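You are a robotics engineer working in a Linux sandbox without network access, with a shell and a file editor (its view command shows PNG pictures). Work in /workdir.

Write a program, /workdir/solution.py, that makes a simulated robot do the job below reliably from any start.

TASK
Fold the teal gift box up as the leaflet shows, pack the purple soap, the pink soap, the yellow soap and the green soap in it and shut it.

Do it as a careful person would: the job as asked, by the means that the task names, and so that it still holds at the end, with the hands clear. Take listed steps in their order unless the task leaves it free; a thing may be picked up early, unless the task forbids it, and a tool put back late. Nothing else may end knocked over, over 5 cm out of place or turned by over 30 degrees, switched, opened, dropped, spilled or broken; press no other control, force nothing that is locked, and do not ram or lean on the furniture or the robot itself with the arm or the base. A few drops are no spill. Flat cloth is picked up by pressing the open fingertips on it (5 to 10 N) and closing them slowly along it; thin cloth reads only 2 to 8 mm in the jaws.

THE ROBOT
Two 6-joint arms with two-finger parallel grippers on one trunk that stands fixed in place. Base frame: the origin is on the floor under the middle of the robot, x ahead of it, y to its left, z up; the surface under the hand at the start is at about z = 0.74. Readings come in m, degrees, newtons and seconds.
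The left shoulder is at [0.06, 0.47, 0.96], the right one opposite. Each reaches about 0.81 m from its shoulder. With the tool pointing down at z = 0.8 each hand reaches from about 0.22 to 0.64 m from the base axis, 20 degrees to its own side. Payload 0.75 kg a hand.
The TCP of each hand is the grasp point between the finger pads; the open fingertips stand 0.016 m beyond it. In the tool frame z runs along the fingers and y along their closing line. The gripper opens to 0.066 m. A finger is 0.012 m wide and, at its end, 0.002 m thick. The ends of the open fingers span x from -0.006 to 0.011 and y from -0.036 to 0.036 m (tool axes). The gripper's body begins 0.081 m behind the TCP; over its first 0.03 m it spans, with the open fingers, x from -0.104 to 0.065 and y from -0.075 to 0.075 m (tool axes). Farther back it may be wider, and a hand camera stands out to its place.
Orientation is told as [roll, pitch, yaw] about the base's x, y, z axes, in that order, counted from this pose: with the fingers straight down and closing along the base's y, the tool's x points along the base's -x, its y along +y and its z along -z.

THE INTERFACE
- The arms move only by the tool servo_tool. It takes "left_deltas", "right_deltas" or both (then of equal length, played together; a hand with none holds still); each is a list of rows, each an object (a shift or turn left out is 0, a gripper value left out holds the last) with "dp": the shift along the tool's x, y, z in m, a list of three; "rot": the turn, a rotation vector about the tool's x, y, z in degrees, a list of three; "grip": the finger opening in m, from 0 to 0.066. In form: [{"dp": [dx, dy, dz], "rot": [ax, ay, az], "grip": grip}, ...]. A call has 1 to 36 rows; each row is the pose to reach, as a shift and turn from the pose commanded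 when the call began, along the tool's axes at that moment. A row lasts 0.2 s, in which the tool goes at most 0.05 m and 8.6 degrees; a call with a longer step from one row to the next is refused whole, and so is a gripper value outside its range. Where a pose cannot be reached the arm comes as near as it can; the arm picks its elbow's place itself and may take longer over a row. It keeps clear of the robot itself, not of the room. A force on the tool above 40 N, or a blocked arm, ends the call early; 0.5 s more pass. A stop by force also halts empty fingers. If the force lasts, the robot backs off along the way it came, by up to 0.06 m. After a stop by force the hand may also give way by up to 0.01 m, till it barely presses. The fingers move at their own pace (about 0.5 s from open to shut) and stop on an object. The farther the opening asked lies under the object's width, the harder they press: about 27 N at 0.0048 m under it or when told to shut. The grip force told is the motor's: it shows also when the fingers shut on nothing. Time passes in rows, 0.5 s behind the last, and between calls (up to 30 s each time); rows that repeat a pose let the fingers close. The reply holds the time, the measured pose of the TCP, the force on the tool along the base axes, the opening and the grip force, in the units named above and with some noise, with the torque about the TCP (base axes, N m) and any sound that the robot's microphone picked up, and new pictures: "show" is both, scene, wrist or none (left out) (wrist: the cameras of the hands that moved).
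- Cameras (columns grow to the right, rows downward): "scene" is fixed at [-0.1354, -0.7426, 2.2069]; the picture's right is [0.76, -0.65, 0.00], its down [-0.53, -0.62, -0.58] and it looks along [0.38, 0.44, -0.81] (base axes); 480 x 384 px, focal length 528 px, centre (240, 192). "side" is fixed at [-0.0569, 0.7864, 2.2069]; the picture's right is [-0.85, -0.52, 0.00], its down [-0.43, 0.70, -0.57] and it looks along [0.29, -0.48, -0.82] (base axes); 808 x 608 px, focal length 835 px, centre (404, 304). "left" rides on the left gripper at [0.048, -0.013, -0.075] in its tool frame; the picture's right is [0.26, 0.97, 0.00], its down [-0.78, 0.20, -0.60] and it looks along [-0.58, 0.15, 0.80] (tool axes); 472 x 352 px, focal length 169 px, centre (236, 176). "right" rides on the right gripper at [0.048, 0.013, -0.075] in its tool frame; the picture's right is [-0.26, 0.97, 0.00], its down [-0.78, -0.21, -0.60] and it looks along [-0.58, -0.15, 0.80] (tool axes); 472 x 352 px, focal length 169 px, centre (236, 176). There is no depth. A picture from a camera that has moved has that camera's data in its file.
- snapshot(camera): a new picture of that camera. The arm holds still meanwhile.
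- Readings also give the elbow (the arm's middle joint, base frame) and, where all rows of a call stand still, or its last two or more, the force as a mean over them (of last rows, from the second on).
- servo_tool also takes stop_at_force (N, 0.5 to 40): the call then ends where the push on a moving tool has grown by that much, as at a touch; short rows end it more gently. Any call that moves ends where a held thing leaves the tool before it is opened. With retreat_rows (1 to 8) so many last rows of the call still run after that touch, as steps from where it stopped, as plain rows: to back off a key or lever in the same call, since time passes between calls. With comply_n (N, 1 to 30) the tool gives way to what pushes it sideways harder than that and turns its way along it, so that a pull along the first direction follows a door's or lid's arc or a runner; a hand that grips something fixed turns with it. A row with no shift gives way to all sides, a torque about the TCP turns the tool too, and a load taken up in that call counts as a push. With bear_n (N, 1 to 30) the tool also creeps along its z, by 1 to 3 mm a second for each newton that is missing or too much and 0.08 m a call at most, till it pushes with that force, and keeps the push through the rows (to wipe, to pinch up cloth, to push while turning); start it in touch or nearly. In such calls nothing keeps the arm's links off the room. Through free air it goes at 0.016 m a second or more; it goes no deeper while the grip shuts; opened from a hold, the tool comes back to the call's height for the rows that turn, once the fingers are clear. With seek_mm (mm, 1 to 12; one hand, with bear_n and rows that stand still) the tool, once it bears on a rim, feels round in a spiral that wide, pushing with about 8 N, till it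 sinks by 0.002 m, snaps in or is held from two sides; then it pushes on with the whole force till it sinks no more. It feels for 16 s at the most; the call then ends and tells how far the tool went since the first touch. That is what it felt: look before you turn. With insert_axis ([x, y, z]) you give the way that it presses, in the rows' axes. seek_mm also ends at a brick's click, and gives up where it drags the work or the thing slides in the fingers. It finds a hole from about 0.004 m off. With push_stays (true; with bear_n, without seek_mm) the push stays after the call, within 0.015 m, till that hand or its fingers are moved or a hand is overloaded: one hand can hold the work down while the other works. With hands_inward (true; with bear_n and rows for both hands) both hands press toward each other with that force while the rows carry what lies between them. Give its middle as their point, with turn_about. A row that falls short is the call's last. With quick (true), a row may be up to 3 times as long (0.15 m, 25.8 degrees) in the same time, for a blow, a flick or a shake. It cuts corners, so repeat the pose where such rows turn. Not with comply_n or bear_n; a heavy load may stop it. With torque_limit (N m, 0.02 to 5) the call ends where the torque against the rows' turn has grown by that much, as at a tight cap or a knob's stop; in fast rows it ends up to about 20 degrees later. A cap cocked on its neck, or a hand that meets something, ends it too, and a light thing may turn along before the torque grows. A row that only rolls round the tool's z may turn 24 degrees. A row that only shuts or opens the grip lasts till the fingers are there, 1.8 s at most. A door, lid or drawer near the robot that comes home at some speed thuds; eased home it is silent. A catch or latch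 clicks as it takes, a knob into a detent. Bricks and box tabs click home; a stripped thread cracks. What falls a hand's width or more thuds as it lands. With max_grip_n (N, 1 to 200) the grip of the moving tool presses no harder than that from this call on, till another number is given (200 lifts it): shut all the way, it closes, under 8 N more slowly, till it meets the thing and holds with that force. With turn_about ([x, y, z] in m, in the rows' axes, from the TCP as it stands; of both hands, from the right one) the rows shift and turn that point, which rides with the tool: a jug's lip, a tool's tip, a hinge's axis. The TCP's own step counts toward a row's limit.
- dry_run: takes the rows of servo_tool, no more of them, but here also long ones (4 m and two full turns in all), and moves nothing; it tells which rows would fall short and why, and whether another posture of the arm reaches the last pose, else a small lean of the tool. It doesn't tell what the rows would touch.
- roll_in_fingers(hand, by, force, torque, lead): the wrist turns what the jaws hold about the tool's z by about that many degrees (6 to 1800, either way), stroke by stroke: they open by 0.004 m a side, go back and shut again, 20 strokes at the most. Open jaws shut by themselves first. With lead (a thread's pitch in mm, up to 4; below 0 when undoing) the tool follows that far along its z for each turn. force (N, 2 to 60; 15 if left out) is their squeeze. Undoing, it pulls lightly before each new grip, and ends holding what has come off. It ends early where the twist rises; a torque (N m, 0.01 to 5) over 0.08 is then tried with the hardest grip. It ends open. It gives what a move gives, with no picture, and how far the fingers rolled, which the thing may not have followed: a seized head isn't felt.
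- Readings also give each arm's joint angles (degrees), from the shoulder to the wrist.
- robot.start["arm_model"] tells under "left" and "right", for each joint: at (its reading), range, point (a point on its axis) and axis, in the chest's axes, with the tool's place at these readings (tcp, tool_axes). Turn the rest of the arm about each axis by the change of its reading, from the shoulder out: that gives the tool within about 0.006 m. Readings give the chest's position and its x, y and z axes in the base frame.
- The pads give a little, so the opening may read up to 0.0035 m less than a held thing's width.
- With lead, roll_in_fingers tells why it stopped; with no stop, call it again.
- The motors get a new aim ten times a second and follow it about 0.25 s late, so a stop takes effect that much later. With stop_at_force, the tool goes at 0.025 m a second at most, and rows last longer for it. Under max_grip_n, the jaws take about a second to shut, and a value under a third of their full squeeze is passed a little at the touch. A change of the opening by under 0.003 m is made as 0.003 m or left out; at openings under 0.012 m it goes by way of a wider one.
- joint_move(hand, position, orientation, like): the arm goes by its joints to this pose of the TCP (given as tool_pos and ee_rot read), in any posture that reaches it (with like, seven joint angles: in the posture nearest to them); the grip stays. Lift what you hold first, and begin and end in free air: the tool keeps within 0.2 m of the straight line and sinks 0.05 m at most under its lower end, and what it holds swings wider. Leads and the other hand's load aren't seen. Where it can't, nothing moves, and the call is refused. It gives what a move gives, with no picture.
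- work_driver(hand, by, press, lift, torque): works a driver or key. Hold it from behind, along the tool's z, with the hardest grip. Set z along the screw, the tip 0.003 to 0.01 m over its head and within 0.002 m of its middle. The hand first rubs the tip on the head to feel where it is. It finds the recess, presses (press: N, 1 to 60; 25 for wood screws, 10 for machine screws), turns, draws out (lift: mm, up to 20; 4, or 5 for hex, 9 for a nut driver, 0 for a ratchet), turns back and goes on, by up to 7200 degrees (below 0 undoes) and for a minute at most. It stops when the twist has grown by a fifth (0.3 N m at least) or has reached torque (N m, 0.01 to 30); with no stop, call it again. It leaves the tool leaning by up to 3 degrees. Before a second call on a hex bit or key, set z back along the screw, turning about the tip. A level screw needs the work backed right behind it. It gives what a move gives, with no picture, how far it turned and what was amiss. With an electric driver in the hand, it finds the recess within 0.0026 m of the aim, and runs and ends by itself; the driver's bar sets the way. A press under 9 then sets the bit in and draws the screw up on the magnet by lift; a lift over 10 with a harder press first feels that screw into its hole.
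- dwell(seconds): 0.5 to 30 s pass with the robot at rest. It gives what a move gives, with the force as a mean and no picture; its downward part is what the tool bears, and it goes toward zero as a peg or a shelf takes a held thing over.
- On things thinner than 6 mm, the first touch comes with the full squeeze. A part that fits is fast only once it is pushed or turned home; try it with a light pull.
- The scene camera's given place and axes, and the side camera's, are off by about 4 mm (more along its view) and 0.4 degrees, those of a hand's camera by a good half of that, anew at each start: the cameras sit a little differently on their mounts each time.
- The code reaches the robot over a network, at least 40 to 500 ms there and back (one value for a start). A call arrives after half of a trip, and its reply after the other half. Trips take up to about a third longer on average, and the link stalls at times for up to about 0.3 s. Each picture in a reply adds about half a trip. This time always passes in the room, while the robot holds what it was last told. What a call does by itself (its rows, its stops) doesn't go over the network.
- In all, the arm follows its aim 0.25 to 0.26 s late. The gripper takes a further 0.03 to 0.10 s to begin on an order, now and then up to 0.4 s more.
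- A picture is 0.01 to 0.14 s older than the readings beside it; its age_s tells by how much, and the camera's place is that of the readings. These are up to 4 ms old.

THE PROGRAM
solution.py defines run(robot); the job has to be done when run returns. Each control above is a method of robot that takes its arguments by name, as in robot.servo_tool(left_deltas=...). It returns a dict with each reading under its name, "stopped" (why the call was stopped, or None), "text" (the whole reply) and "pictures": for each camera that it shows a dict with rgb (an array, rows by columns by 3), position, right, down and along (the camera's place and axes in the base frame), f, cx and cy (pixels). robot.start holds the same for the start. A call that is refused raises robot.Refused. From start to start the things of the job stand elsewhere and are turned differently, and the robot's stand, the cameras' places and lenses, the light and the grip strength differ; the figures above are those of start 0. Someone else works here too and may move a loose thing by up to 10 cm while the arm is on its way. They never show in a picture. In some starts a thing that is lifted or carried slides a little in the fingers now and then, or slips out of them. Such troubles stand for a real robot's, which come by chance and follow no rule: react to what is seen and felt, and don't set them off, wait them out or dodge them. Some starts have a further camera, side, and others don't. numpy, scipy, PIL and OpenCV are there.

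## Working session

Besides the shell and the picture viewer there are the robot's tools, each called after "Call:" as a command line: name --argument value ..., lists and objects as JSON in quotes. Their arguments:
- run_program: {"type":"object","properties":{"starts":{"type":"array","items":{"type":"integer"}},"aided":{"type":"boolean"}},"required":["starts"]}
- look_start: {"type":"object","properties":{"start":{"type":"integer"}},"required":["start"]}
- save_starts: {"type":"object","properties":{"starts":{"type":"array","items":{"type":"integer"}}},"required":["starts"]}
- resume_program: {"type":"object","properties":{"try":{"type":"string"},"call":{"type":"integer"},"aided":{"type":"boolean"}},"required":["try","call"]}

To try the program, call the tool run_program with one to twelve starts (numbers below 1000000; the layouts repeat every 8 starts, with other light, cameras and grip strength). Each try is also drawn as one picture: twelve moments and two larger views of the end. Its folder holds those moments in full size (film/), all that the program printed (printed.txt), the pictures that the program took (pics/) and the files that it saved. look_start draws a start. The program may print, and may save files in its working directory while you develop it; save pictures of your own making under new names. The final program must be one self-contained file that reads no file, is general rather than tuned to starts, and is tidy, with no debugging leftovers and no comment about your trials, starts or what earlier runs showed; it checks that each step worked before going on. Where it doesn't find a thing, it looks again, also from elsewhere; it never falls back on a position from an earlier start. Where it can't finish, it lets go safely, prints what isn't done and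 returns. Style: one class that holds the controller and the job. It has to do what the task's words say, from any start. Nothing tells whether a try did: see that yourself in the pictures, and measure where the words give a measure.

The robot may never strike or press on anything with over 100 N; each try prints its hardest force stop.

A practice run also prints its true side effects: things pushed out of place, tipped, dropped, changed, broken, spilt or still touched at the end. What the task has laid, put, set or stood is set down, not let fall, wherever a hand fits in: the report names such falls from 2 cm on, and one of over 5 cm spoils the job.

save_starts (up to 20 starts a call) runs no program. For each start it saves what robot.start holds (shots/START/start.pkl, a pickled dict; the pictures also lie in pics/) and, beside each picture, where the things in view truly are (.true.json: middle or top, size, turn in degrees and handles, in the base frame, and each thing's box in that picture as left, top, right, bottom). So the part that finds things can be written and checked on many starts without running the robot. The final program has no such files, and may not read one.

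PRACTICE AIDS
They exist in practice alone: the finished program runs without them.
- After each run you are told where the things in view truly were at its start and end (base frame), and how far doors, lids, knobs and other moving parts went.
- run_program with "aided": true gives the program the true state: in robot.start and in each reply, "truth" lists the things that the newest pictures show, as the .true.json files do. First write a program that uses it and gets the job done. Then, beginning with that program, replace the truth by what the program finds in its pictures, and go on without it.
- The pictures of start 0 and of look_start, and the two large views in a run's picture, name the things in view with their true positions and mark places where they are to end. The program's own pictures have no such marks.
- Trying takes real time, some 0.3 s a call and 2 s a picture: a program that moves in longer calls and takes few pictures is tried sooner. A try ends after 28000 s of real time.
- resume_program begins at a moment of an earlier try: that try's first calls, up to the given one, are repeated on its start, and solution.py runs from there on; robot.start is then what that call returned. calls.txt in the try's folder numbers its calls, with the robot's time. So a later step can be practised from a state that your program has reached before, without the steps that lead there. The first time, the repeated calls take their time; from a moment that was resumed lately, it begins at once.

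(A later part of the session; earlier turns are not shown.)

View /tmp/rect.png

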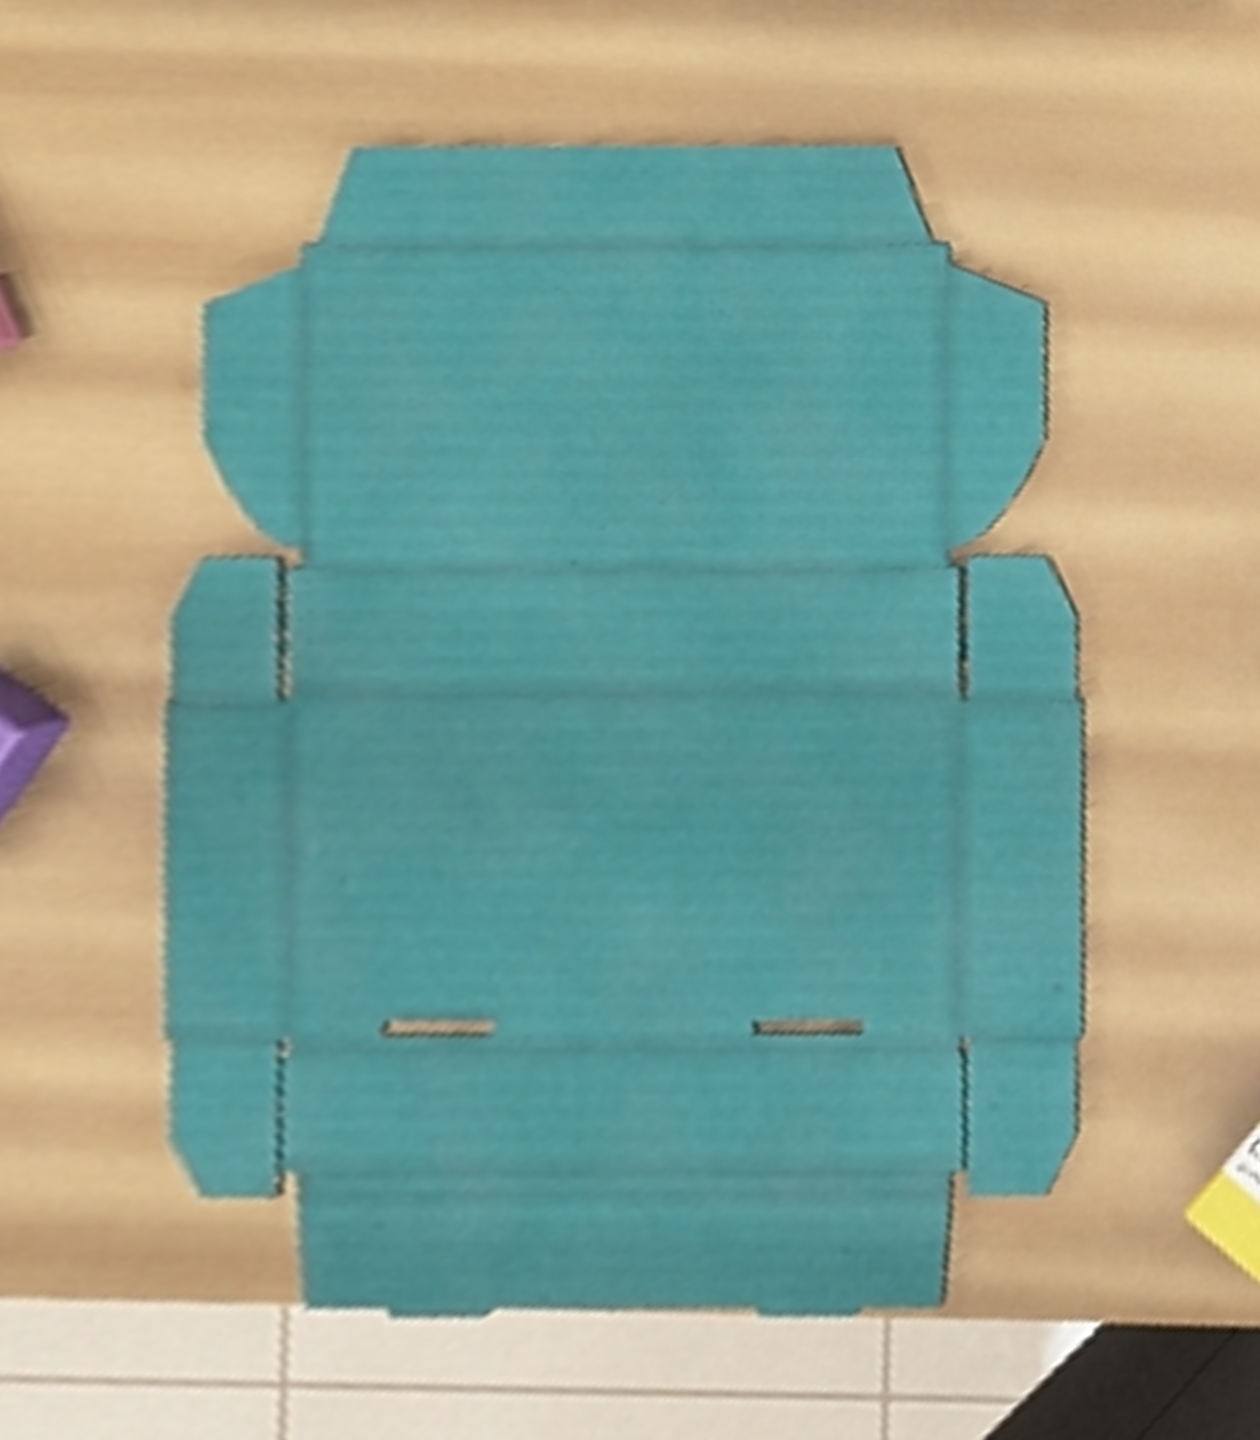

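```bash
mkdir -p /workdir/dev; cd /workdir; cat > solution.py <<'E'
import numpy as np, pickle
from scipy.spatial.transform import Rotation as Rot
R0=np.diag([-1.,1,-1])
def rmat(rpy): return Rot.from_euler('xyz',rpy,degrees=True).as_matrix()@R0
def run(robot):
    r=robot.start
    cmd={h:(np.array(r[h+'_tool_pos']),rmat(r[h+'_ee_rot'])) for h in ('left','right')}
    def go(h,p,R,show='none',grip=None):
        p0,Ra=cmd[h]; p=np.array(p)
        dp=Ra.T@(p-p0); rv=Rot.from_matrix(Ra.T@R).as_rotvec(degrees=True)
        n=int(max(np.linalg.norm(dp)/.03,np.linalg.norm(rv)/6))+1
        rows=[{'dp':list(dp*i/n),'rot':list(rv*i/n)} for i in range(1,n+1)]
        if grip is not None:
            for x in rows: x['grip']=grip
        o=robot.servo_tool(**{h+'_deltas':rows+[rows[-1]]*2},show=show)
        cmd[h]=(p,R)
        print(o['text'])
        print({k:v for k,v in o.items() if k not in('text','pictures')})
        return o
    go('left',[.35,.3,1.0],rmat([0,0,0]))
    for p,e in (([.60,-.02,.92],[0,-25,0]),([.66,-.07,.93],[0,-25,0]),([.66,.03,.93],[0,-25,0]),([.64,-.12,.97],[0,-25,0])):
        go('right',p,rmat(e),'wrist',.066)
    go('right',[.4,-.1,.85],rmat([0,0,0]),'both',.0)
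    go('right',[.4,-.1,.85],rmat([0,-45,90]),'both',.0)
    go('right',[.4,-.1,.85],rmat([0,-45,90]),'both',.066)
E
```

```text
(no output)
```

Call:
run_program --starts '[2]' --aided true

```text
start 2: the program ran to its end; ended at 18 s after 8 calls; force stops 0; side effects: none; picture: runs/002_start2/film.png
truly, at the start (base frame, m): teal gift box middle [0.395, 0.04, 0.741], turned -89.0 degrees; purple soap middle [0.426, 0.257, 0.749], turned -124.0 degrees; teal gift box inside top [0.397, 0.04, 0.743], turned -89.0 degrees; pink soap middle [0.587, 0.273, 0.749], turned -65.0 degrees; yellow soap middle [0.304, -0.189, 0.749], turned -130.0 degrees; green soap middle [0.476, -0.22, 0.749], turned -68.0 degrees; teal gift box left side middle [0.392, 0.172, 0.741], turned to 0.0 degrees (shut 90.0, open 0.0); teal gift box left front ear middle [0.311, 0.17, 0.741], turned to 0.0 degrees (shut 90.0, open 0.0); teal gift box left back ear middle [0.471, 0.173, 0.741], turned to 0.0 degrees (shut 90.0, open 0.0); teal gift box right front ear middle [0.317, -0.094, 0.741], turned to 0.0 degrees (shut 90.0, open 0.0); teal gift box right side middle [0.399, -0.093, 0.741], turned to 0.0 degrees (shut 90.0, open 0.0); teal gift box front wall middle [0.316, 0.038, 0.741], turned to -0.0 degrees (shut 90.0, open 0.0); teal gift box wall top middle [0.292, 0.037, 0.741], turned to -0.0 degrees (shut 90.0, open 0.0); teal gift box left lid wing middle [0.549, 0.165, 0.741], turned to 0.0 degrees (shut 90.0, open 0.0); teal gift box inner wall middle [0.268, 0.037, 0.741], turned to -0.0 degrees (shut 90.0, open 0.0); teal gift box back wall middle [0.475, 0.041, 0.741], turned to -0.0 degrees (shut 90.0, open 0.0)
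truly, at the end (base frame, m): teal gift box middle [0.395, 0.04, 0.741], turned -89.0 degrees; purple soap middle [0.426, 0.257, 0.749], turned -124.0 degrees; teal gift box inside top [0.397, 0.04, 0.743], turned -89.0 degrees; pink soap middle [0.587, 0.273, 0.749], turned -65.0 degrees; yellow soap middle [0.304, -0.189, 0.749], turned -130.0 degrees; green soap middle [0.476, -0.22, 0.749], turned -68.0 degrees; teal gift box right front ear middle [0.317, -0.094, 0.741], turned to 0.0 degrees (shut 90.0, open 0.0); teal gift box right side middle [0.399, -0.093, 0.741], turned to 0.0 degrees (shut 90.0, open 0.0); teal gift box left side middle [0.392, 0.172, 0.741], turned to 0.0 degrees (shut 90.0, open 0.0); teal gift box left front ear middle [0.311, 0.17, 0.741], turned to 0.0 degrees (shut 90.0, open 0.0); teal gift box inner wall middle [0.268, 0.037, 0.741], turned to -0.0 degrees (shut 90.0, open 0.0); teal gift box wall top middle [0.292, 0.037, 0.741], turned to -0.0 degrees (shut 90.0, open 0.0); teal gift box front wall middle [0.316, 0.038, 0.741], turned to -0.0 degrees (shut 90.0, open 0.0); teal gift box left back ear middle [0.471, 0.173, 0.741], turned to 0.0 degrees (shut 90.0, open 0.0); teal gift box right back ear middle [0.478, -0.09, 0.741], turned to 0.0 degrees (shut 90.0, open 0.0); teal gift box left lid wing middle [0.549, 0.165, 0.741], turned to 0.0 degrees (shut 90.0, open 0.0)
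truly, parts that move: teal gift box left side turns from 90 (shut) to 0 (open) degrees: 0 at the start, 0 to 0 on the way, 0 at the end; teal gift box left front ear turns from 90 (shut) to 0 (open) degrees: 0 at the start, 0 to 0 on the way, 0 at the end; teal gift box left back ear turns from 90 (shut) to 0 (open) degrees: 0 at the start, 0 to 0 on the way, 0 at the end; teal gift box right front ear turns from 90 (shut) to 0 (open) degrees: 0 at the start, 0 to 0 on the way, 0 at the end; teal gift box right side turns from 90 (shut) to 0 (open) degrees: 0 at the start, 0 to 0 on the way, 0 at the end; teal gift box front wall turns from 90 (shut) to 0 (open) degrees: -0 at the start, -0 to -0 on the way, -0 at the end; teal gift box wall top turns from 90 (shut) to 0 (open) degrees: -0 at the start, -0 to -0 on the way, -0 at the end; teal gift box left lid wing turns from 90 (shut) to 0 (open) degrees: 0 at the start, 0 to 0 on the way, 0 at the end
e': [0.587, 0.273, 0.749], 'size': [0.036, 0.062, 0.018], 'yaw': -65.0, 'tilt': 0, 'foot_top_z': [0.74, 0.758]}, {'name': 'yellow soap', 'centre': [0.304, -0.189, 0.749], 'size': [0.036, 0.062, 0.018], 'yaw': -130.0, 'tilt': 0, 'foot_top_z': [0.74, 0.758]}, {'name': 'green soap', 'centre': [0.476, -0.22, 0.749], 'size': [0.036, 0.062, 0.018], 'yaw': -68.0, 'tilt': 0, 'foot_top_z': [0.74, 0.758]}, {'name': 'teal gift box right front ear', 'centre': [0.317, -0.094, 0.741], 'handles': [[0.298, -0.091, 0.741]], 'moves': 'turns', 'axis': [-0.02, 1.0, 0.0], 'pivot': [0.343, -0.094, 0.741], 'now': 0.0, 'shut_open': [90.0, 0.0]}, {'name': 'teal gift box right side', 'centre': [0.399, -0.093, 0.741], 'moves': 'turns', 'axis': [-1.0, -0.02, 0.0], 'pivot': [0.398, -0.072, 0.741], 'now': 0.0, 'shut_open': [90.0, 0.0]}, {'name': 'teal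 gift box left side', 'centre': [0.392, 0.172, 0.741], 'moves': 'turns', 'axis': [1.0, 0.02, 0.0], 'pivot': [0.393, 0.151, 0.741], 'now': 0.0, 'shut_open': [90.0, 0.0]}, {'name': 'teal gift box left front ear', 'centre': [0.311, 0.17, 0.741], 'handles': [[0.292, 0.161, 0.741]], 'moves': 'turns', 'axis': [-0.02, 1.0, 0.0], 'pivot': [0.337, 0.171, 0.741], 'now': 0.0, 'shut_open': [90.0, 0.0]}, {'name': 'teal gift box inner wall', 'centre': [0.268, 0.037, 0.741], 'handles': [[0.256, 0.036, 0.741]], 'moves': 'turns', 'axis': [-0.02, 1.0, 0.0], 'pivot': [0.289, 0.037, 0.741], 'now': -0.0, 'shut_open': [90.0, 0.0]}, {'name': 'teal gift box wall top', 'centre': [0.292, 0.037, 0.741], 'moves': 'turns', 'axis': [-0.02, 1.0, 0.0], 'pivot': [0.295, 0.037, 0.741], 'now': -0.0, 'shut_open': [90.0, 0.0]}, {'name': 'teal gift box front wall', 'centre': [0.316, 0.038, 0.741], 'moves': 'turns', 'axis': [-0.02, 1.0, 0.0], 'pivot': [0.336, 0.038, 0.741], 'now': -0.0, 'shut_open': [90.0, 0.0]}, {'name': 'teal gift box left back ear', 'centre': [0.471, 0.173, 0.741], 'handles': [[0.489, 0.165, 0.741]], 'moves': 'turns', 'axis': [0.02, -1.0, 0.0], 'pivot': [0.448, 0.174, 0.741], 'now': 0.0, 'shut_open': [90.0, 0.0]}, {'name': 'teal gift box right back ear', 'centre': [0.478, -0.09, 0.741], 'handles': [[0.495, -0.086, 0.741]], 'moves': 'turns', 'axis': [0.02, -1.0, 0.0], 'pivot': [0.454, -0.092, 0.741], 'now': 0.0, 'shut_open': [90.0, 0.0]}, {'name': 'teal gift box left lid wing', 'centre': [0.549, 0.165, 0.741], 'handles': [[0.558, 0.175, 0.741]], 'moves': 'turns', 'axis': [1.0, 0.02, 0.0], 'pivot': [0.547, 0.15, 0.741], 'now': 0.0, 'shut_open': [90.0, 0.0]}]}
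```

```bash
cd /workdir; ls -R runs/002_start2; cat runs/002_start2/calls.txt | cut -c1-200; grep -v "^{" runs/002_start2/printed.txt | sed -n '1,200p' | grep -v -E "^(left|chest)" | cut -c1-200; grep "^{" runs/002_start2/printed.txt | head -1 | cut -c1-900
```

```text
runs/002_start2:
calls.txt
film
film.png
pics
printed.txt
solution.py

runs/002_start2/film:
00_0s.png
01_0s.png
02_6s.png
03_6s.png
04_11s.png
05_11s.png
06_16s.png
07_16s.png
08_17s.png
09_17s.png
10_18s.png
11_18s.png

runs/002_start2/pics:
000_left.json
000_left.png
000_right.json
000_right.png
000_scene.json
000_scene.png
000_side.json
000_side.png
002_right.json
002_right.png
003_right.json
003_right.png
004_right.json
004_right.png
006_right.json
006_right.png
007_right.json
007_right.png
007_scene.json
007_scene.png
008_right.json
008_right.png
008_scene.json
008_scene.png
009_right.json
009_right.png
009_scene.json
009_scene.png
1 1.8 s servo_tool
2 3.9 s servo_tool
3 5.0 s servo_tool
4 5.8 s servo_tool
5 8.3 s servo_tool
6 11.2 s servo_tool
7 15.7 s servo_tool
8 17.4 s servo_tool
t: 1.8
right_tool_pos: [0.3363, -0.1027, 1.0218]
right_ee_rot: [-0.9, 0.7, 0.3]
right_contact_force: [-5.2, -8.0, -5.4]
right_mean force: [-5.66, -7.82, -4.6]
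right_moment: [0.24, -0.09, 0.02]
right_gripper_width: 0.0659
right_grip_force: 0.0
right_joint angles: [53.0, 21.1, 0.0, 68.2, 0.1, 91.8, 52.7]
right_elbow: [0.159, -0.339, 1.218]
t: 3.9
right_tool_pos: [0.5002, -0.0488, 0.9624]
right_ee_rot: [0.1, -15.0, -0.2]
right_contact_force: [-6.1, -6.7, -0.3]
right_moment: [0.26, -0.11, 0.02]
right_gripper_width: 0.0659
right_grip_force: 0.0
right_joint angles: [47.3, 57.9, 0.0, 15.3, -10.9, 96.4, 45.2]
right_elbow: [0.254, -0.2599, 1.0691]
right hand out of reach, approached as far as the arm can: row 7 (row 7: the arm is stretched; short by 0.025 m and 2.0 degrees)
right joints allow a turn about the tool's z of: [130.0, -220.0]
t: 5.0
right_tool_pos: [0.5225, -0.0689, 0.9627]
right_ee_rot: [0.1, -15.2, -0.3]
right_contact_force: [-2.9, -3.7, 1.4]
right_moment: [0.13, -0.22, 0.01]
right_gripper_width: 0.0659
right_grip_force: 0.1
right_joint angles: [44.4, 59.1, 0.0, 12.9, -10.6, 96.9, 42.3]
right_elbow: [0.2659, -0.269, 1.0629]
right hand out of reach, approached as far as the arm can: row 2 (row 2: the arm is stretched; short by 0.026 m and 0.0 degrees)
right joints allow a turn about the tool's z of: [130.0, -210.0]
t: 5.8
right_tool_pos: [0.522, -0.0683, 0.9604]
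right_ee_rot: [0.0, -15.1, -0.2]
right_contact_force: [0.5, -0.1, 1.6]
right_moment: [-0.22, 0.12, -0.06]
right_gripper_width: 0.0659
right_grip_force: 0.1
right_joint angles: [44.4, 59.5, 0.0, 12.5, -10.6, 97.0, 42.2]
right_elbow: [0.266, -0.2678, 1.0608]
right hand out of reach, approached as far as the arm can: row 1 (row 1: the arm is stretched; short by 0.024 m and 0.0 degrees)
right joints allow a turn about the tool's z of: [130.0, -210.0]
t: 8.3
right_tool_pos: [0.5069, -0.2184, 0.9928]
right_ee_rot: [-0.3, -14.2, -0.2]
right_contact_force: [15.8, 10.5, 1.8]
right_mean force: [14.76, 9.49, 2.04]
right_moment: [-0.19, 0.19, -0.05]
right_gripper_width: 0.0659
right_grip_force: 0.1
right_joint angles: [32.4, 23.1, 0.0, 71.9, -8.1, 73.3, 34.1]
right_elbow: [0.206, -0.3779, 1.2131]
right joints allow a turn about the tool's z of: [140.0, -210.0]
t: 11.2
right_tool_pos: [0.2515, -0.1992, 0.9225]
right_ee_rot: [-0.5, 10.0, 0.1]
right_contact_force: [7.6, 8.7, -0.7]
right_mean force: [7.9, 8.77, -1.1]
right_moment: [-0.2, 0.07, 0.08]
right_gripper_width: 0.0
right_grip_force: 25.7
right_joint angles: [50.3, 5.1, 0.0, 111.5, 7.8, 70.4, 47.0]
right_elbow: [0.115, -0.404, 1.2539]
right joints allow a turn about the tool's z of: [120.0, -220.0]
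t: 15.7
right_tool_pos: [0.25, -0.1988, 0.9273]
right_ee_rot: [12.7, -44.8, 81.1]
right_contact_force: [0.8, 2.3, 2.4]
right_mean force: [0.56, 1.2, 4.16]
right_moment: [-0.09, -0.19, -0.14]
right_gripper_width: 0.0
right_grip_force: 26.1
right_joint angles: [31.3, -6.8, 0.0, 138.4, 63.3, 48.3, -99.8]
right_elbow: [0.08, -0.4579, 1.2651]
right joints allow a turn about the tool's z of: [270.0, -70.0]
t: 17.4
right_tool_pos: [0.2493, -0.1992, 0.9267]
right_ee_rot: [12.7, -44.8, 81.3]
right_contact_force: [0.3, 1.6, 2.8]
right_mean force: [1.45, 0.96, 2.97]
right_moment: [0.01, 0.08, 0.07]
right_gripper_width: 0.0659
right_grip_force: 0.0
right_joint angles: [31.2, -6.7, 0.0, 138.5, 63.3, 48.3, -100.0]
right_elbow: [0.08, -0.4579, 1.2651]
right joints allow a turn about the tool's z of: [270.0, -70.0]
{'stopped': None, 't': 1.8, 'left_tool_pos': [0.3511, 0.2976, 0.9974], 'left_ee_rot': [0.0, 0.4, 0.1], 'left_contact_force': [9.8, -6.4, 1.3], 'left_mean force': [9.02, -6.09, 0.85], 'left_moment': [-0.08, 0.0, 0.02], 'left_gripper_width': 0.0659, 'left_grip_force': 0.1, 'left_joint angles': [30.5, -2.5, 0.0, 105.0, 0.2, 77.8, 30.5], 'left_elbow': [0.0999, 0.4459, 1.262], 'right_tool_pos': [0.3363, -0.1027, 1.0218], 'right_ee_rot': [-0.9, 0.7, 0.3], 'right_contact_force': [-5.2, -8.0, -5.4], 'right_mean force': [-5.66, -7.82, -4.6], 'right_moment': [0.24, -0.09, 0.02], 'right_gripper_width': 0.0659, 'right_grip_force': 0.0, 'right_joint angles': [53.0, 21.1, 0.0, 68.2, 0.1, 91.8, 52.7], 'right_elbow': [0.159, -0.339, 1.218], "left joints allow a turn about the tool's z of": [200.0, -140.0], 'chest position': [0.0, -0.0001, 0.9601], 'chest axes': [[1.0, 0.0, 0.0], [0.0, 1.0, 0.0], [0.0, 0
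```

View /workdir/runs/002_start2/film.png

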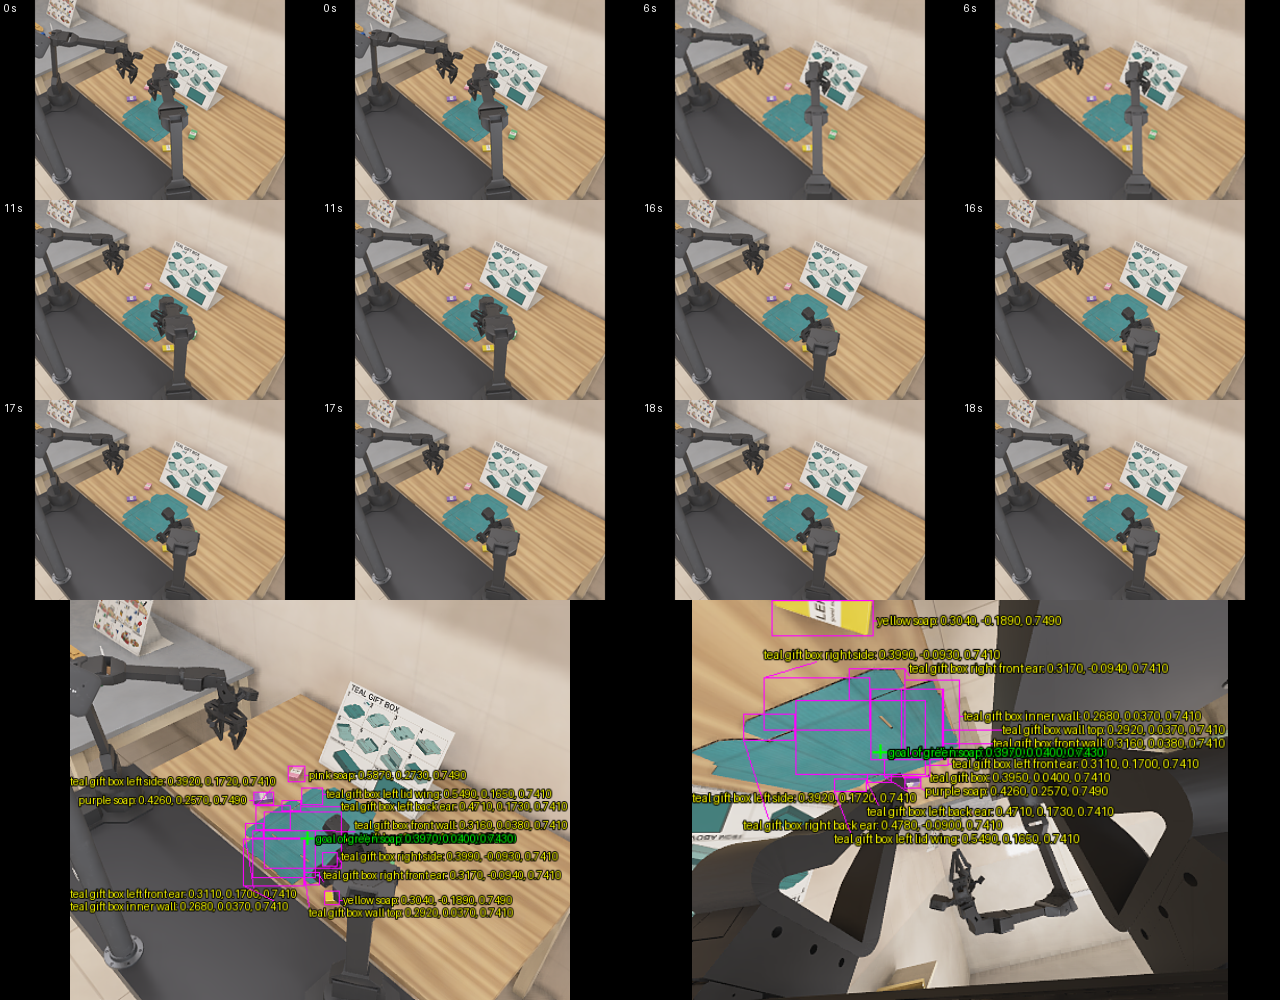

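```bash
cd /workdir; python3 -c "
from PIL import Image
ims=[Image.open(f'runs/002_start2/pics/{n}_right.png').resize((944,704),Image.LANCZOS) for n in ('003','004','007','008')]
W=Image.new('RGB',(944*2,704*2))
for i,m in enumerate(ims): W.paste(m.rotate(180),((i%2)*944,(i//2)*704))
W.save('/tmp/a.png')
"
cat > /tmp/leaf.py <<'E'
import cv2,numpy as np
im=cv2.imread('/workdir/shots/3/pics/000_side.png')
src=np.float32([[586,42],[840,235],[660,394],[485,206]])
src=np.float32([[586,42],[846,238],[660,394],[485,206]])
dst=np.float32([[0,0],[1500,0],[1500,1100],[0,1100]])
a=cv2.warpPerspective(im,cv2.getPerspectiveTransform(src,dst),(1500,1100),flags=cv2.INTER_CUBIC)
cv2.imwrite('/tmp/b.png',a)
E
python3 /tmp/leaf.py
```

```text
(no output)
```

View /tmp/a.png

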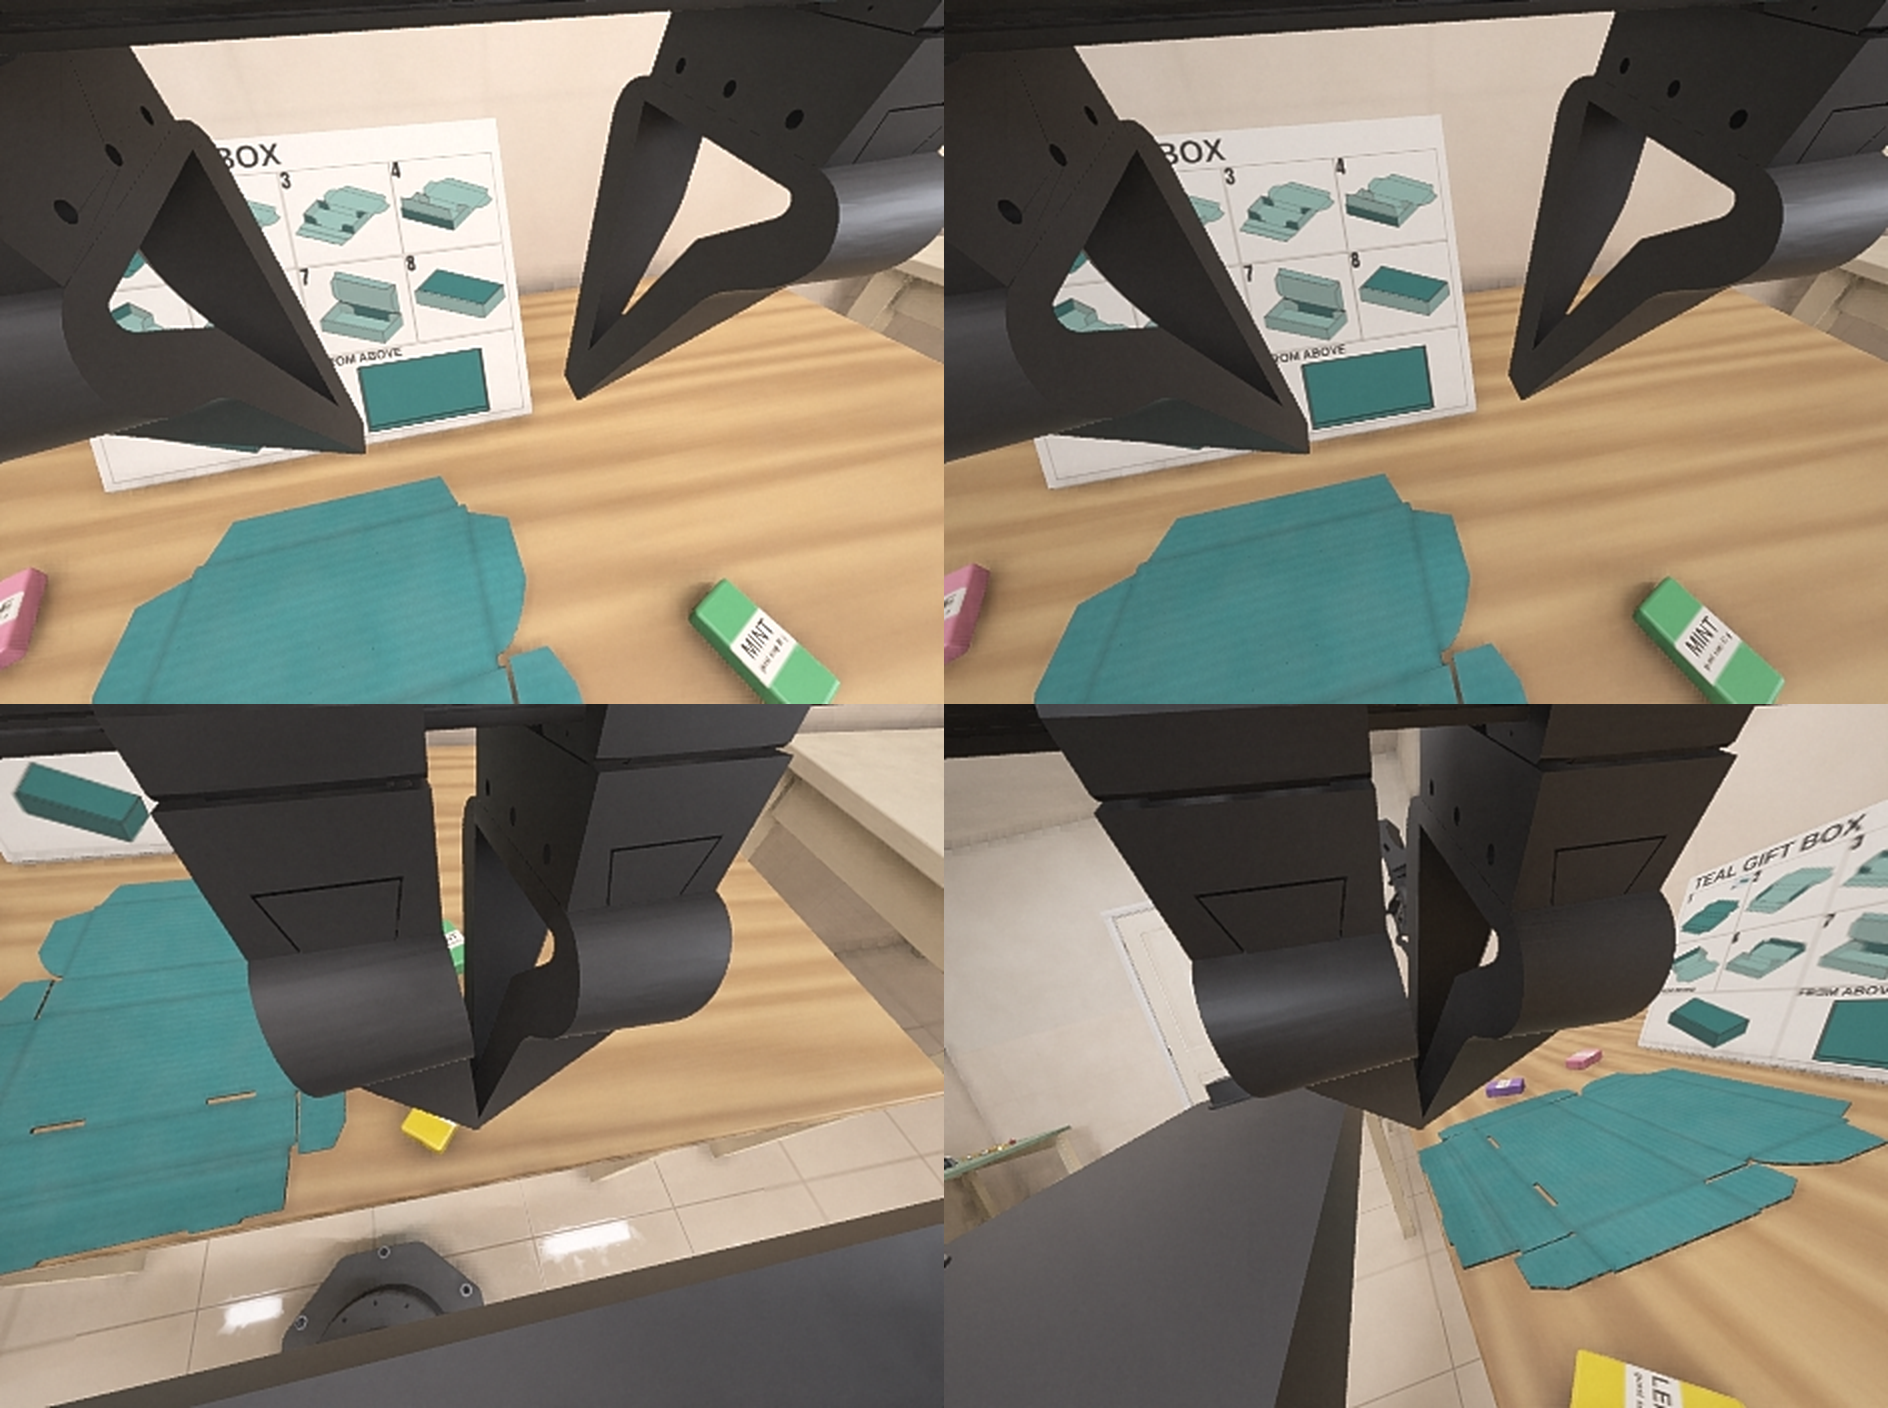

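View /tmp/b.png

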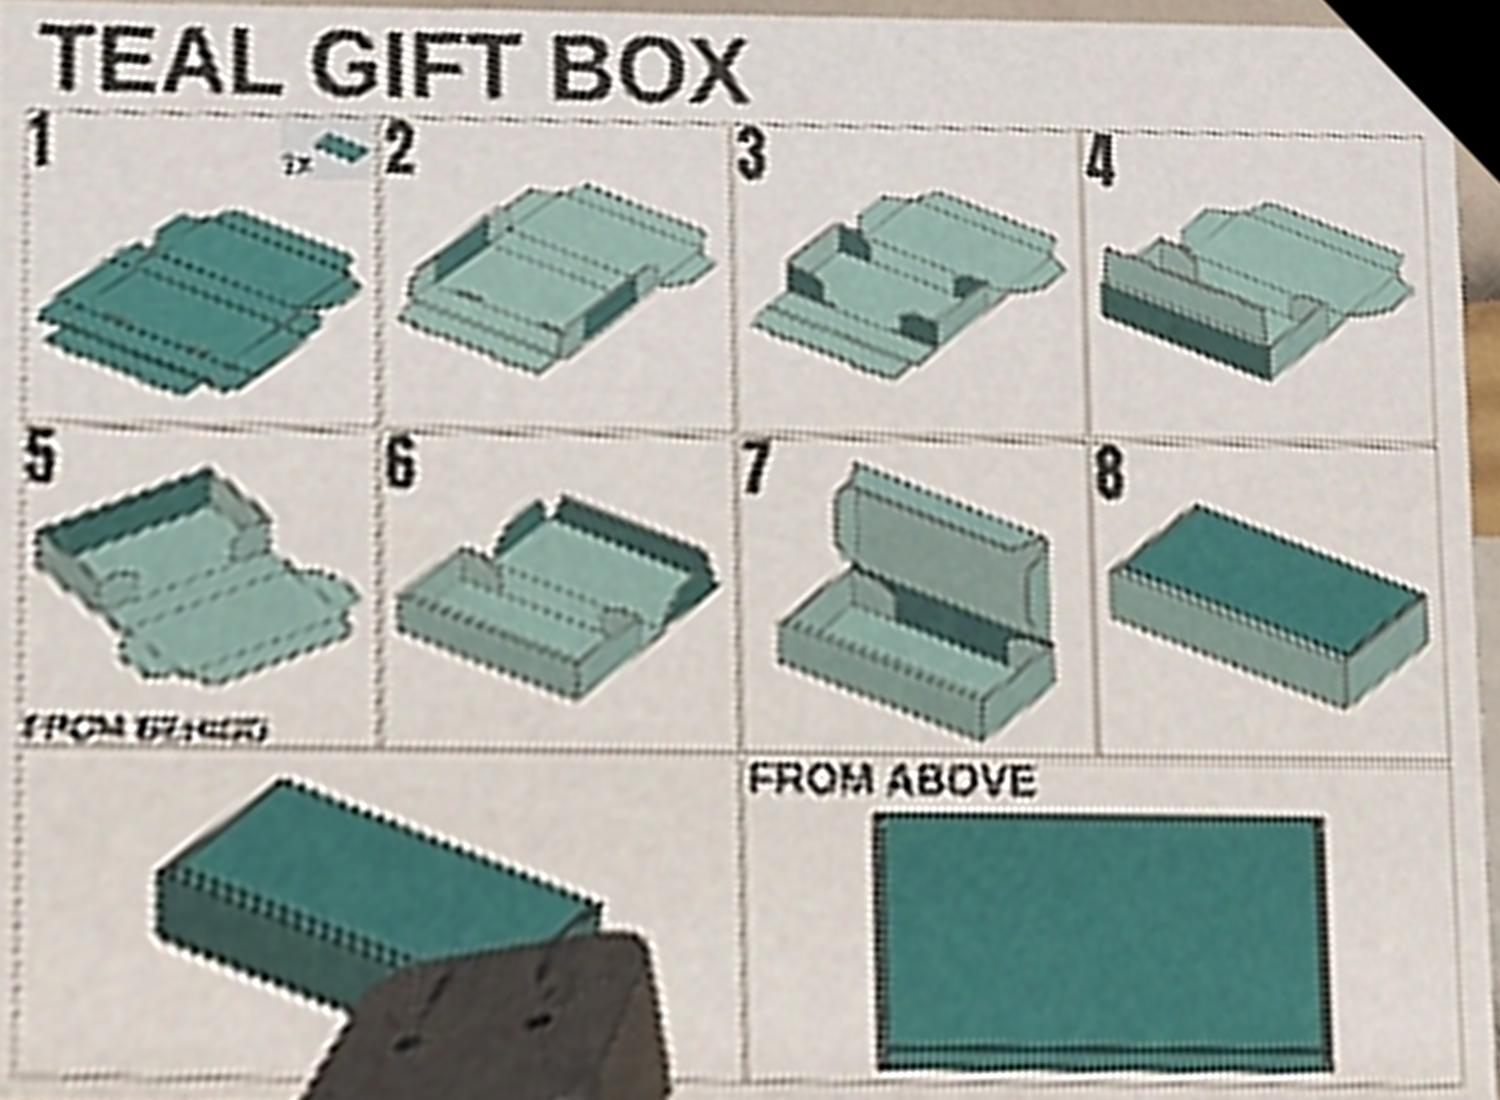

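```bash
cd /workdir
python3 - <<'E'
import numpy as np, json
from PIL import Image
im=Image.open('runs/002_start2/pics/003_right.png').rotate(180)
im.crop((0,0,472,260)).resize((1888,1040),Image.BICUBIC).point(lambda v:min(255,int(255*(v/255)**0.6))).save('/tmp/a.png')
E
```

```text
(no output)
```

View /tmp/a.png

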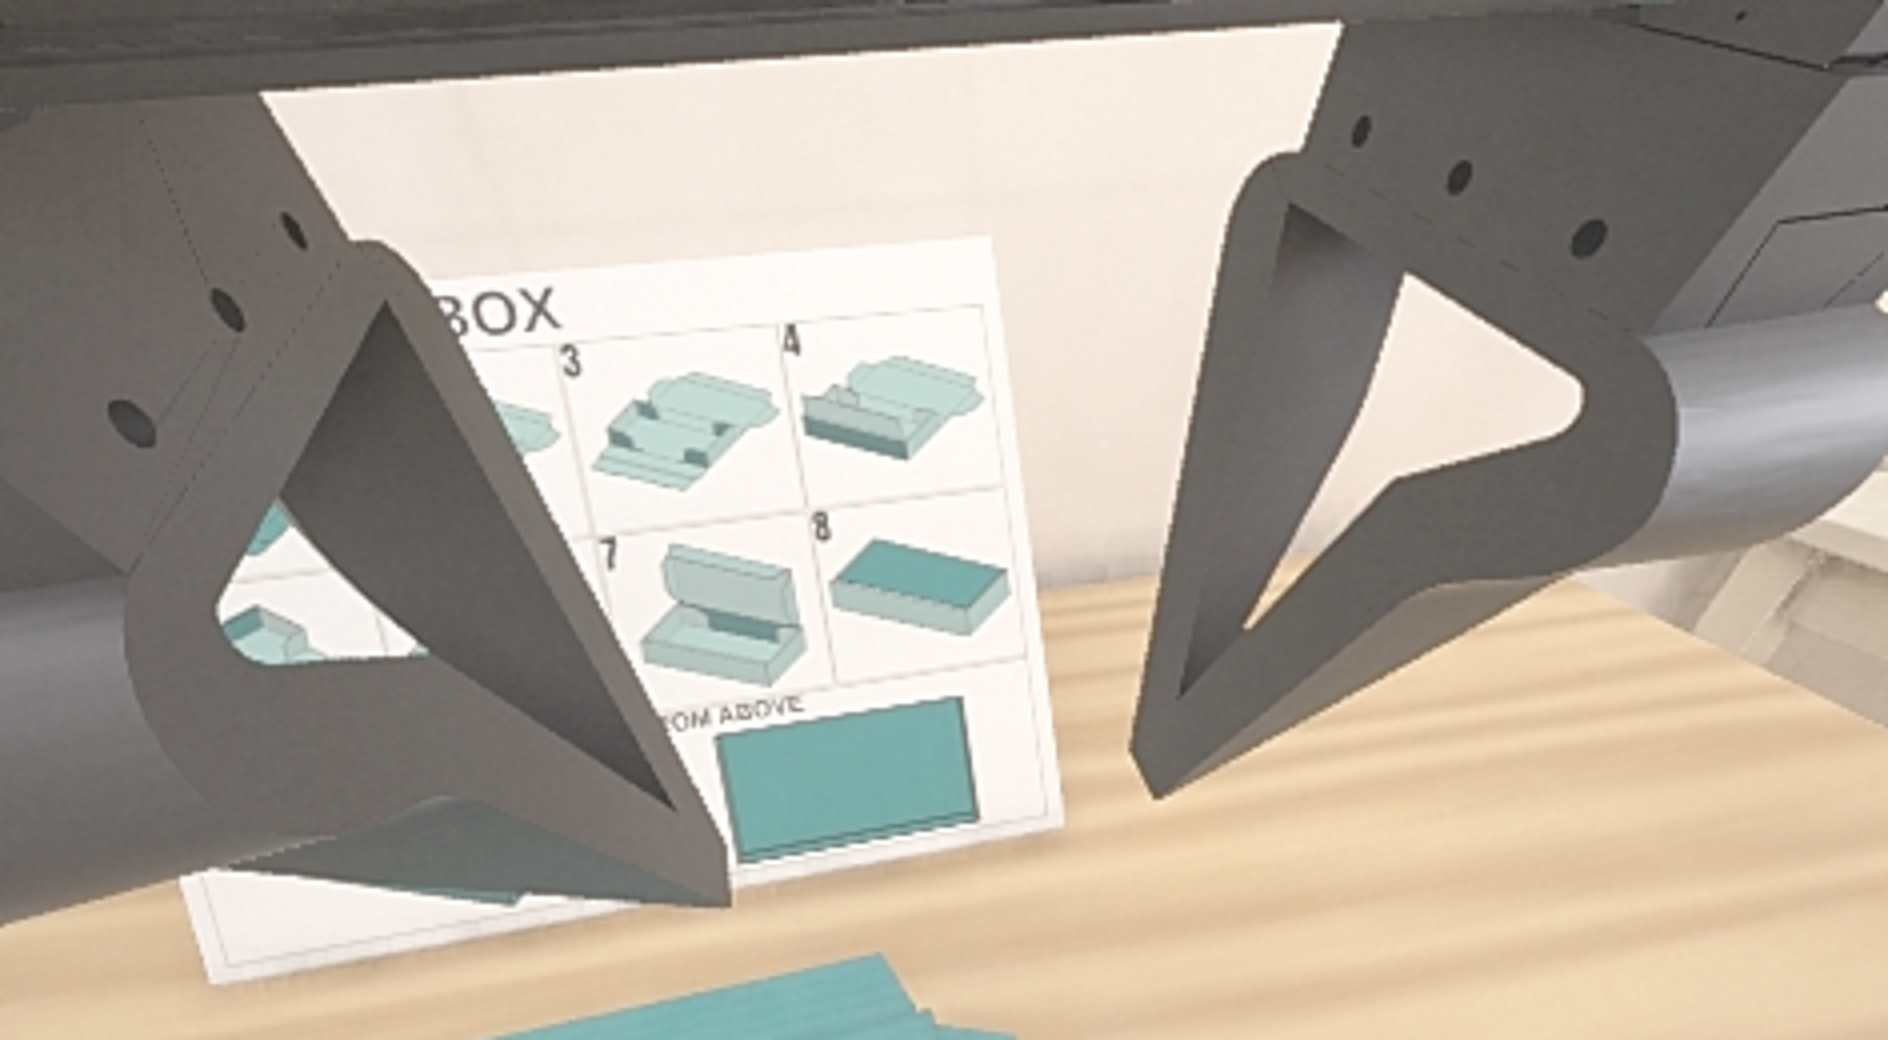

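```bash
cd /workdir; cat > dev/fing.py <<'E'
import numpy as np, json, pickle
from scipy.spatial.transform import Rotation as Rot
R0=np.diag([-1.,1,-1])
def rmat(rpy): return Rot.from_euler('xyz',rpy,degrees=True).as_matrix()@R0
np.set_printoptions(precision=4,suppress=True)
for s in (0,1,2,3,10):
  d=pickle.load(open(f'shots/{s}/start.pkl','rb'))
  for h in ('left','right'):
    p=d['pictures'][h]; R=rmat(d[h+'_ee_rot']); t=np.array(d[h+'_tool_pos'])
    print(s,h,R.T@(p['position']-t),R.T@p['right'],R.T@p['down'],R.T@p['along'],p['f'])
d=pickle.load(open(f'shots/2/start.pkl','rb'));h='right'
p=d['pictures'][h]; R=rmat(d[h+'_ee_rot']); t=np.array(d[h+'_tool_pos'])
c=R.T@(p['position']-t); A=np.array([R.T@p['right'],R.T@p['down'],R.T@p['along']])
def ray(u,v):
    u=472-u/4; v=352-v/4
    return np.array([(u-236)/p['f'],(v-176)/p['f'],1])@A
pairs={'tipA':((730,906),(1158,799)),'tipB':((726,845),(1130,748)),'holeTip':((677,812),(1181,697)),'holeB':((387,301),(1290,203)),'root':((350,241),(1303,152)),'screw1':((293,230),(1361,131)),'screw3':((132,424),(1589,238)),'knee':((440,796),(1437,585)),'bulge':((130,570),(1647,338))}
from scipy.optimize import least_squares
for k,(a,b) in pairs.items():
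    ra,rb=ray(*a),ray(*b)
    M=np.diag([1,-1,1.])
    s=np.linalg.lstsq(np.stack([ra,-M@rb],1),M@c-c,rcond=None)[0]
    print(k,c+s[0]*ra,c+s[1]*rb,'  on plane:',c+ra*(.034*np.sign(ra[1])-c[1])/ra[1],c+rb*(.034*np.sign(rb[1])-c[1])/rb[1])
E
python3 dev/fing.py
```

```text
0 left [ 0.0472 -0.0125 -0.0743] [0.2537 0.9674 0.0007] [-0.7763  0.2039 -0.5965] [-0.5771  0.1507  0.8027] 169.2
0 right [ 0.0473  0.0125 -0.0748] [-0.2582  0.9661  0.001 ] [-0.7751 -0.2066 -0.5971] [-0.5766 -0.155   0.8022] 169.2
1 left [ 0.0472 -0.0137 -0.0745] [0.2571 0.9664 0.0004] [-0.7759  0.2066 -0.5961] [-0.5761  0.153   0.8029] 169.2
1 right [ 0.0474  0.0121 -0.0747] [-0.2537  0.9673 -0.0007] [-0.776  -0.2039 -0.5969] [-0.5775 -0.151   0.8023] 169.2
2 left [ 0.0471 -0.0119 -0.0744] [0.2568 0.9664 0.0012] [-0.7748  0.2066 -0.5974] [-0.5777  0.1525  0.8019] 169.2
2 right [ 0.0472  0.0129 -0.0748] [-0.2569  0.9664  0.0003] [-0.7753 -0.2058 -0.5972] [-0.5771 -0.1537  0.8021] 169.2
3 left [ 0.0476 -0.0131 -0.0739] [0.2557 0.9667 0.0003] [-0.7759  0.2053 -0.5964] [-0.5767  0.1523  0.8026] 169.2
3 right [ 0.0472  0.0124 -0.0748] [-0.2561  0.9666 -0.    ] [-0.7764 -0.2058 -0.5957] [-0.5757 -0.1526  0.8033] 169.2
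10 left [ 0.0478 -0.0132 -0.0747] [0.2568 0.9664 0.0004] [-0.7744  0.2061 -0.5982] [-0.5782  0.1533  0.8014] 169.2
10 right [ 0.0477  0.0123 -0.0749] [-0.2561  0.9667 -0.0021] [-0.7747 -0.2065 -0.5978] [-0.5782 -0.1514  0.8017] 169.2
tipA [0.0052 0.0339 0.0217] [ 0.0051 -0.0339  0.0217]   on plane: [0.005  0.034  0.0221] [ 0.005  -0.034   0.0218]
tipB [-0.0052  0.034   0.0226] [-0.0055 -0.034   0.0224]   on plane: [-0.0052  0.034   0.0226] [-0.0055 -0.034   0.0224]
holeTip [-0.0013  0.0357  0.0036] [-0.0015 -0.0357  0.0035]   on plane: [ 0.0023  0.034  -0.0022] [ 0.0002 -0.034   0.0008]
holeB [-0.0226  0.0419 -0.0498] [-0.0227 -0.0419 -0.0501]   on plane: [-0.0035  0.034  -0.0566] [-0.0126 -0.034  -0.0537]
root [-0.0242  0.0426 -0.0537] [-0.0242 -0.0426 -0.0538]   on plane: [-0.0035  0.034  -0.0598] [-0.0132 -0.034  -0.0571]
screw1 [-0.0178  0.043  -0.0565] [-0.0179 -0.043  -0.0568]   on plane: [ 0.0016  0.034  -0.062 ] [-0.0074 -0.034  -0.0597]
screw3 [ 0.0072  0.0435 -0.0563] [ 0.0071 -0.0435 -0.0567]   on plane: [ 0.0196  0.034  -0.0621] [ 0.0138 -0.034  -0.0597]
knee [ 0.0153  0.0416 -0.0322] [ 0.0151 -0.0416 -0.0323]   on plane: [ 0.0237  0.034  -0.0434] [ 0.0196 -0.034  -0.0382]
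bulge [ 0.0153  0.0427 -0.0537] [ 0.0152 -0.0427 -0.0538]   on plane: [ 0.0246  0.034  -0.0599] [ 0.0202 -0.034  -0.0571]
```

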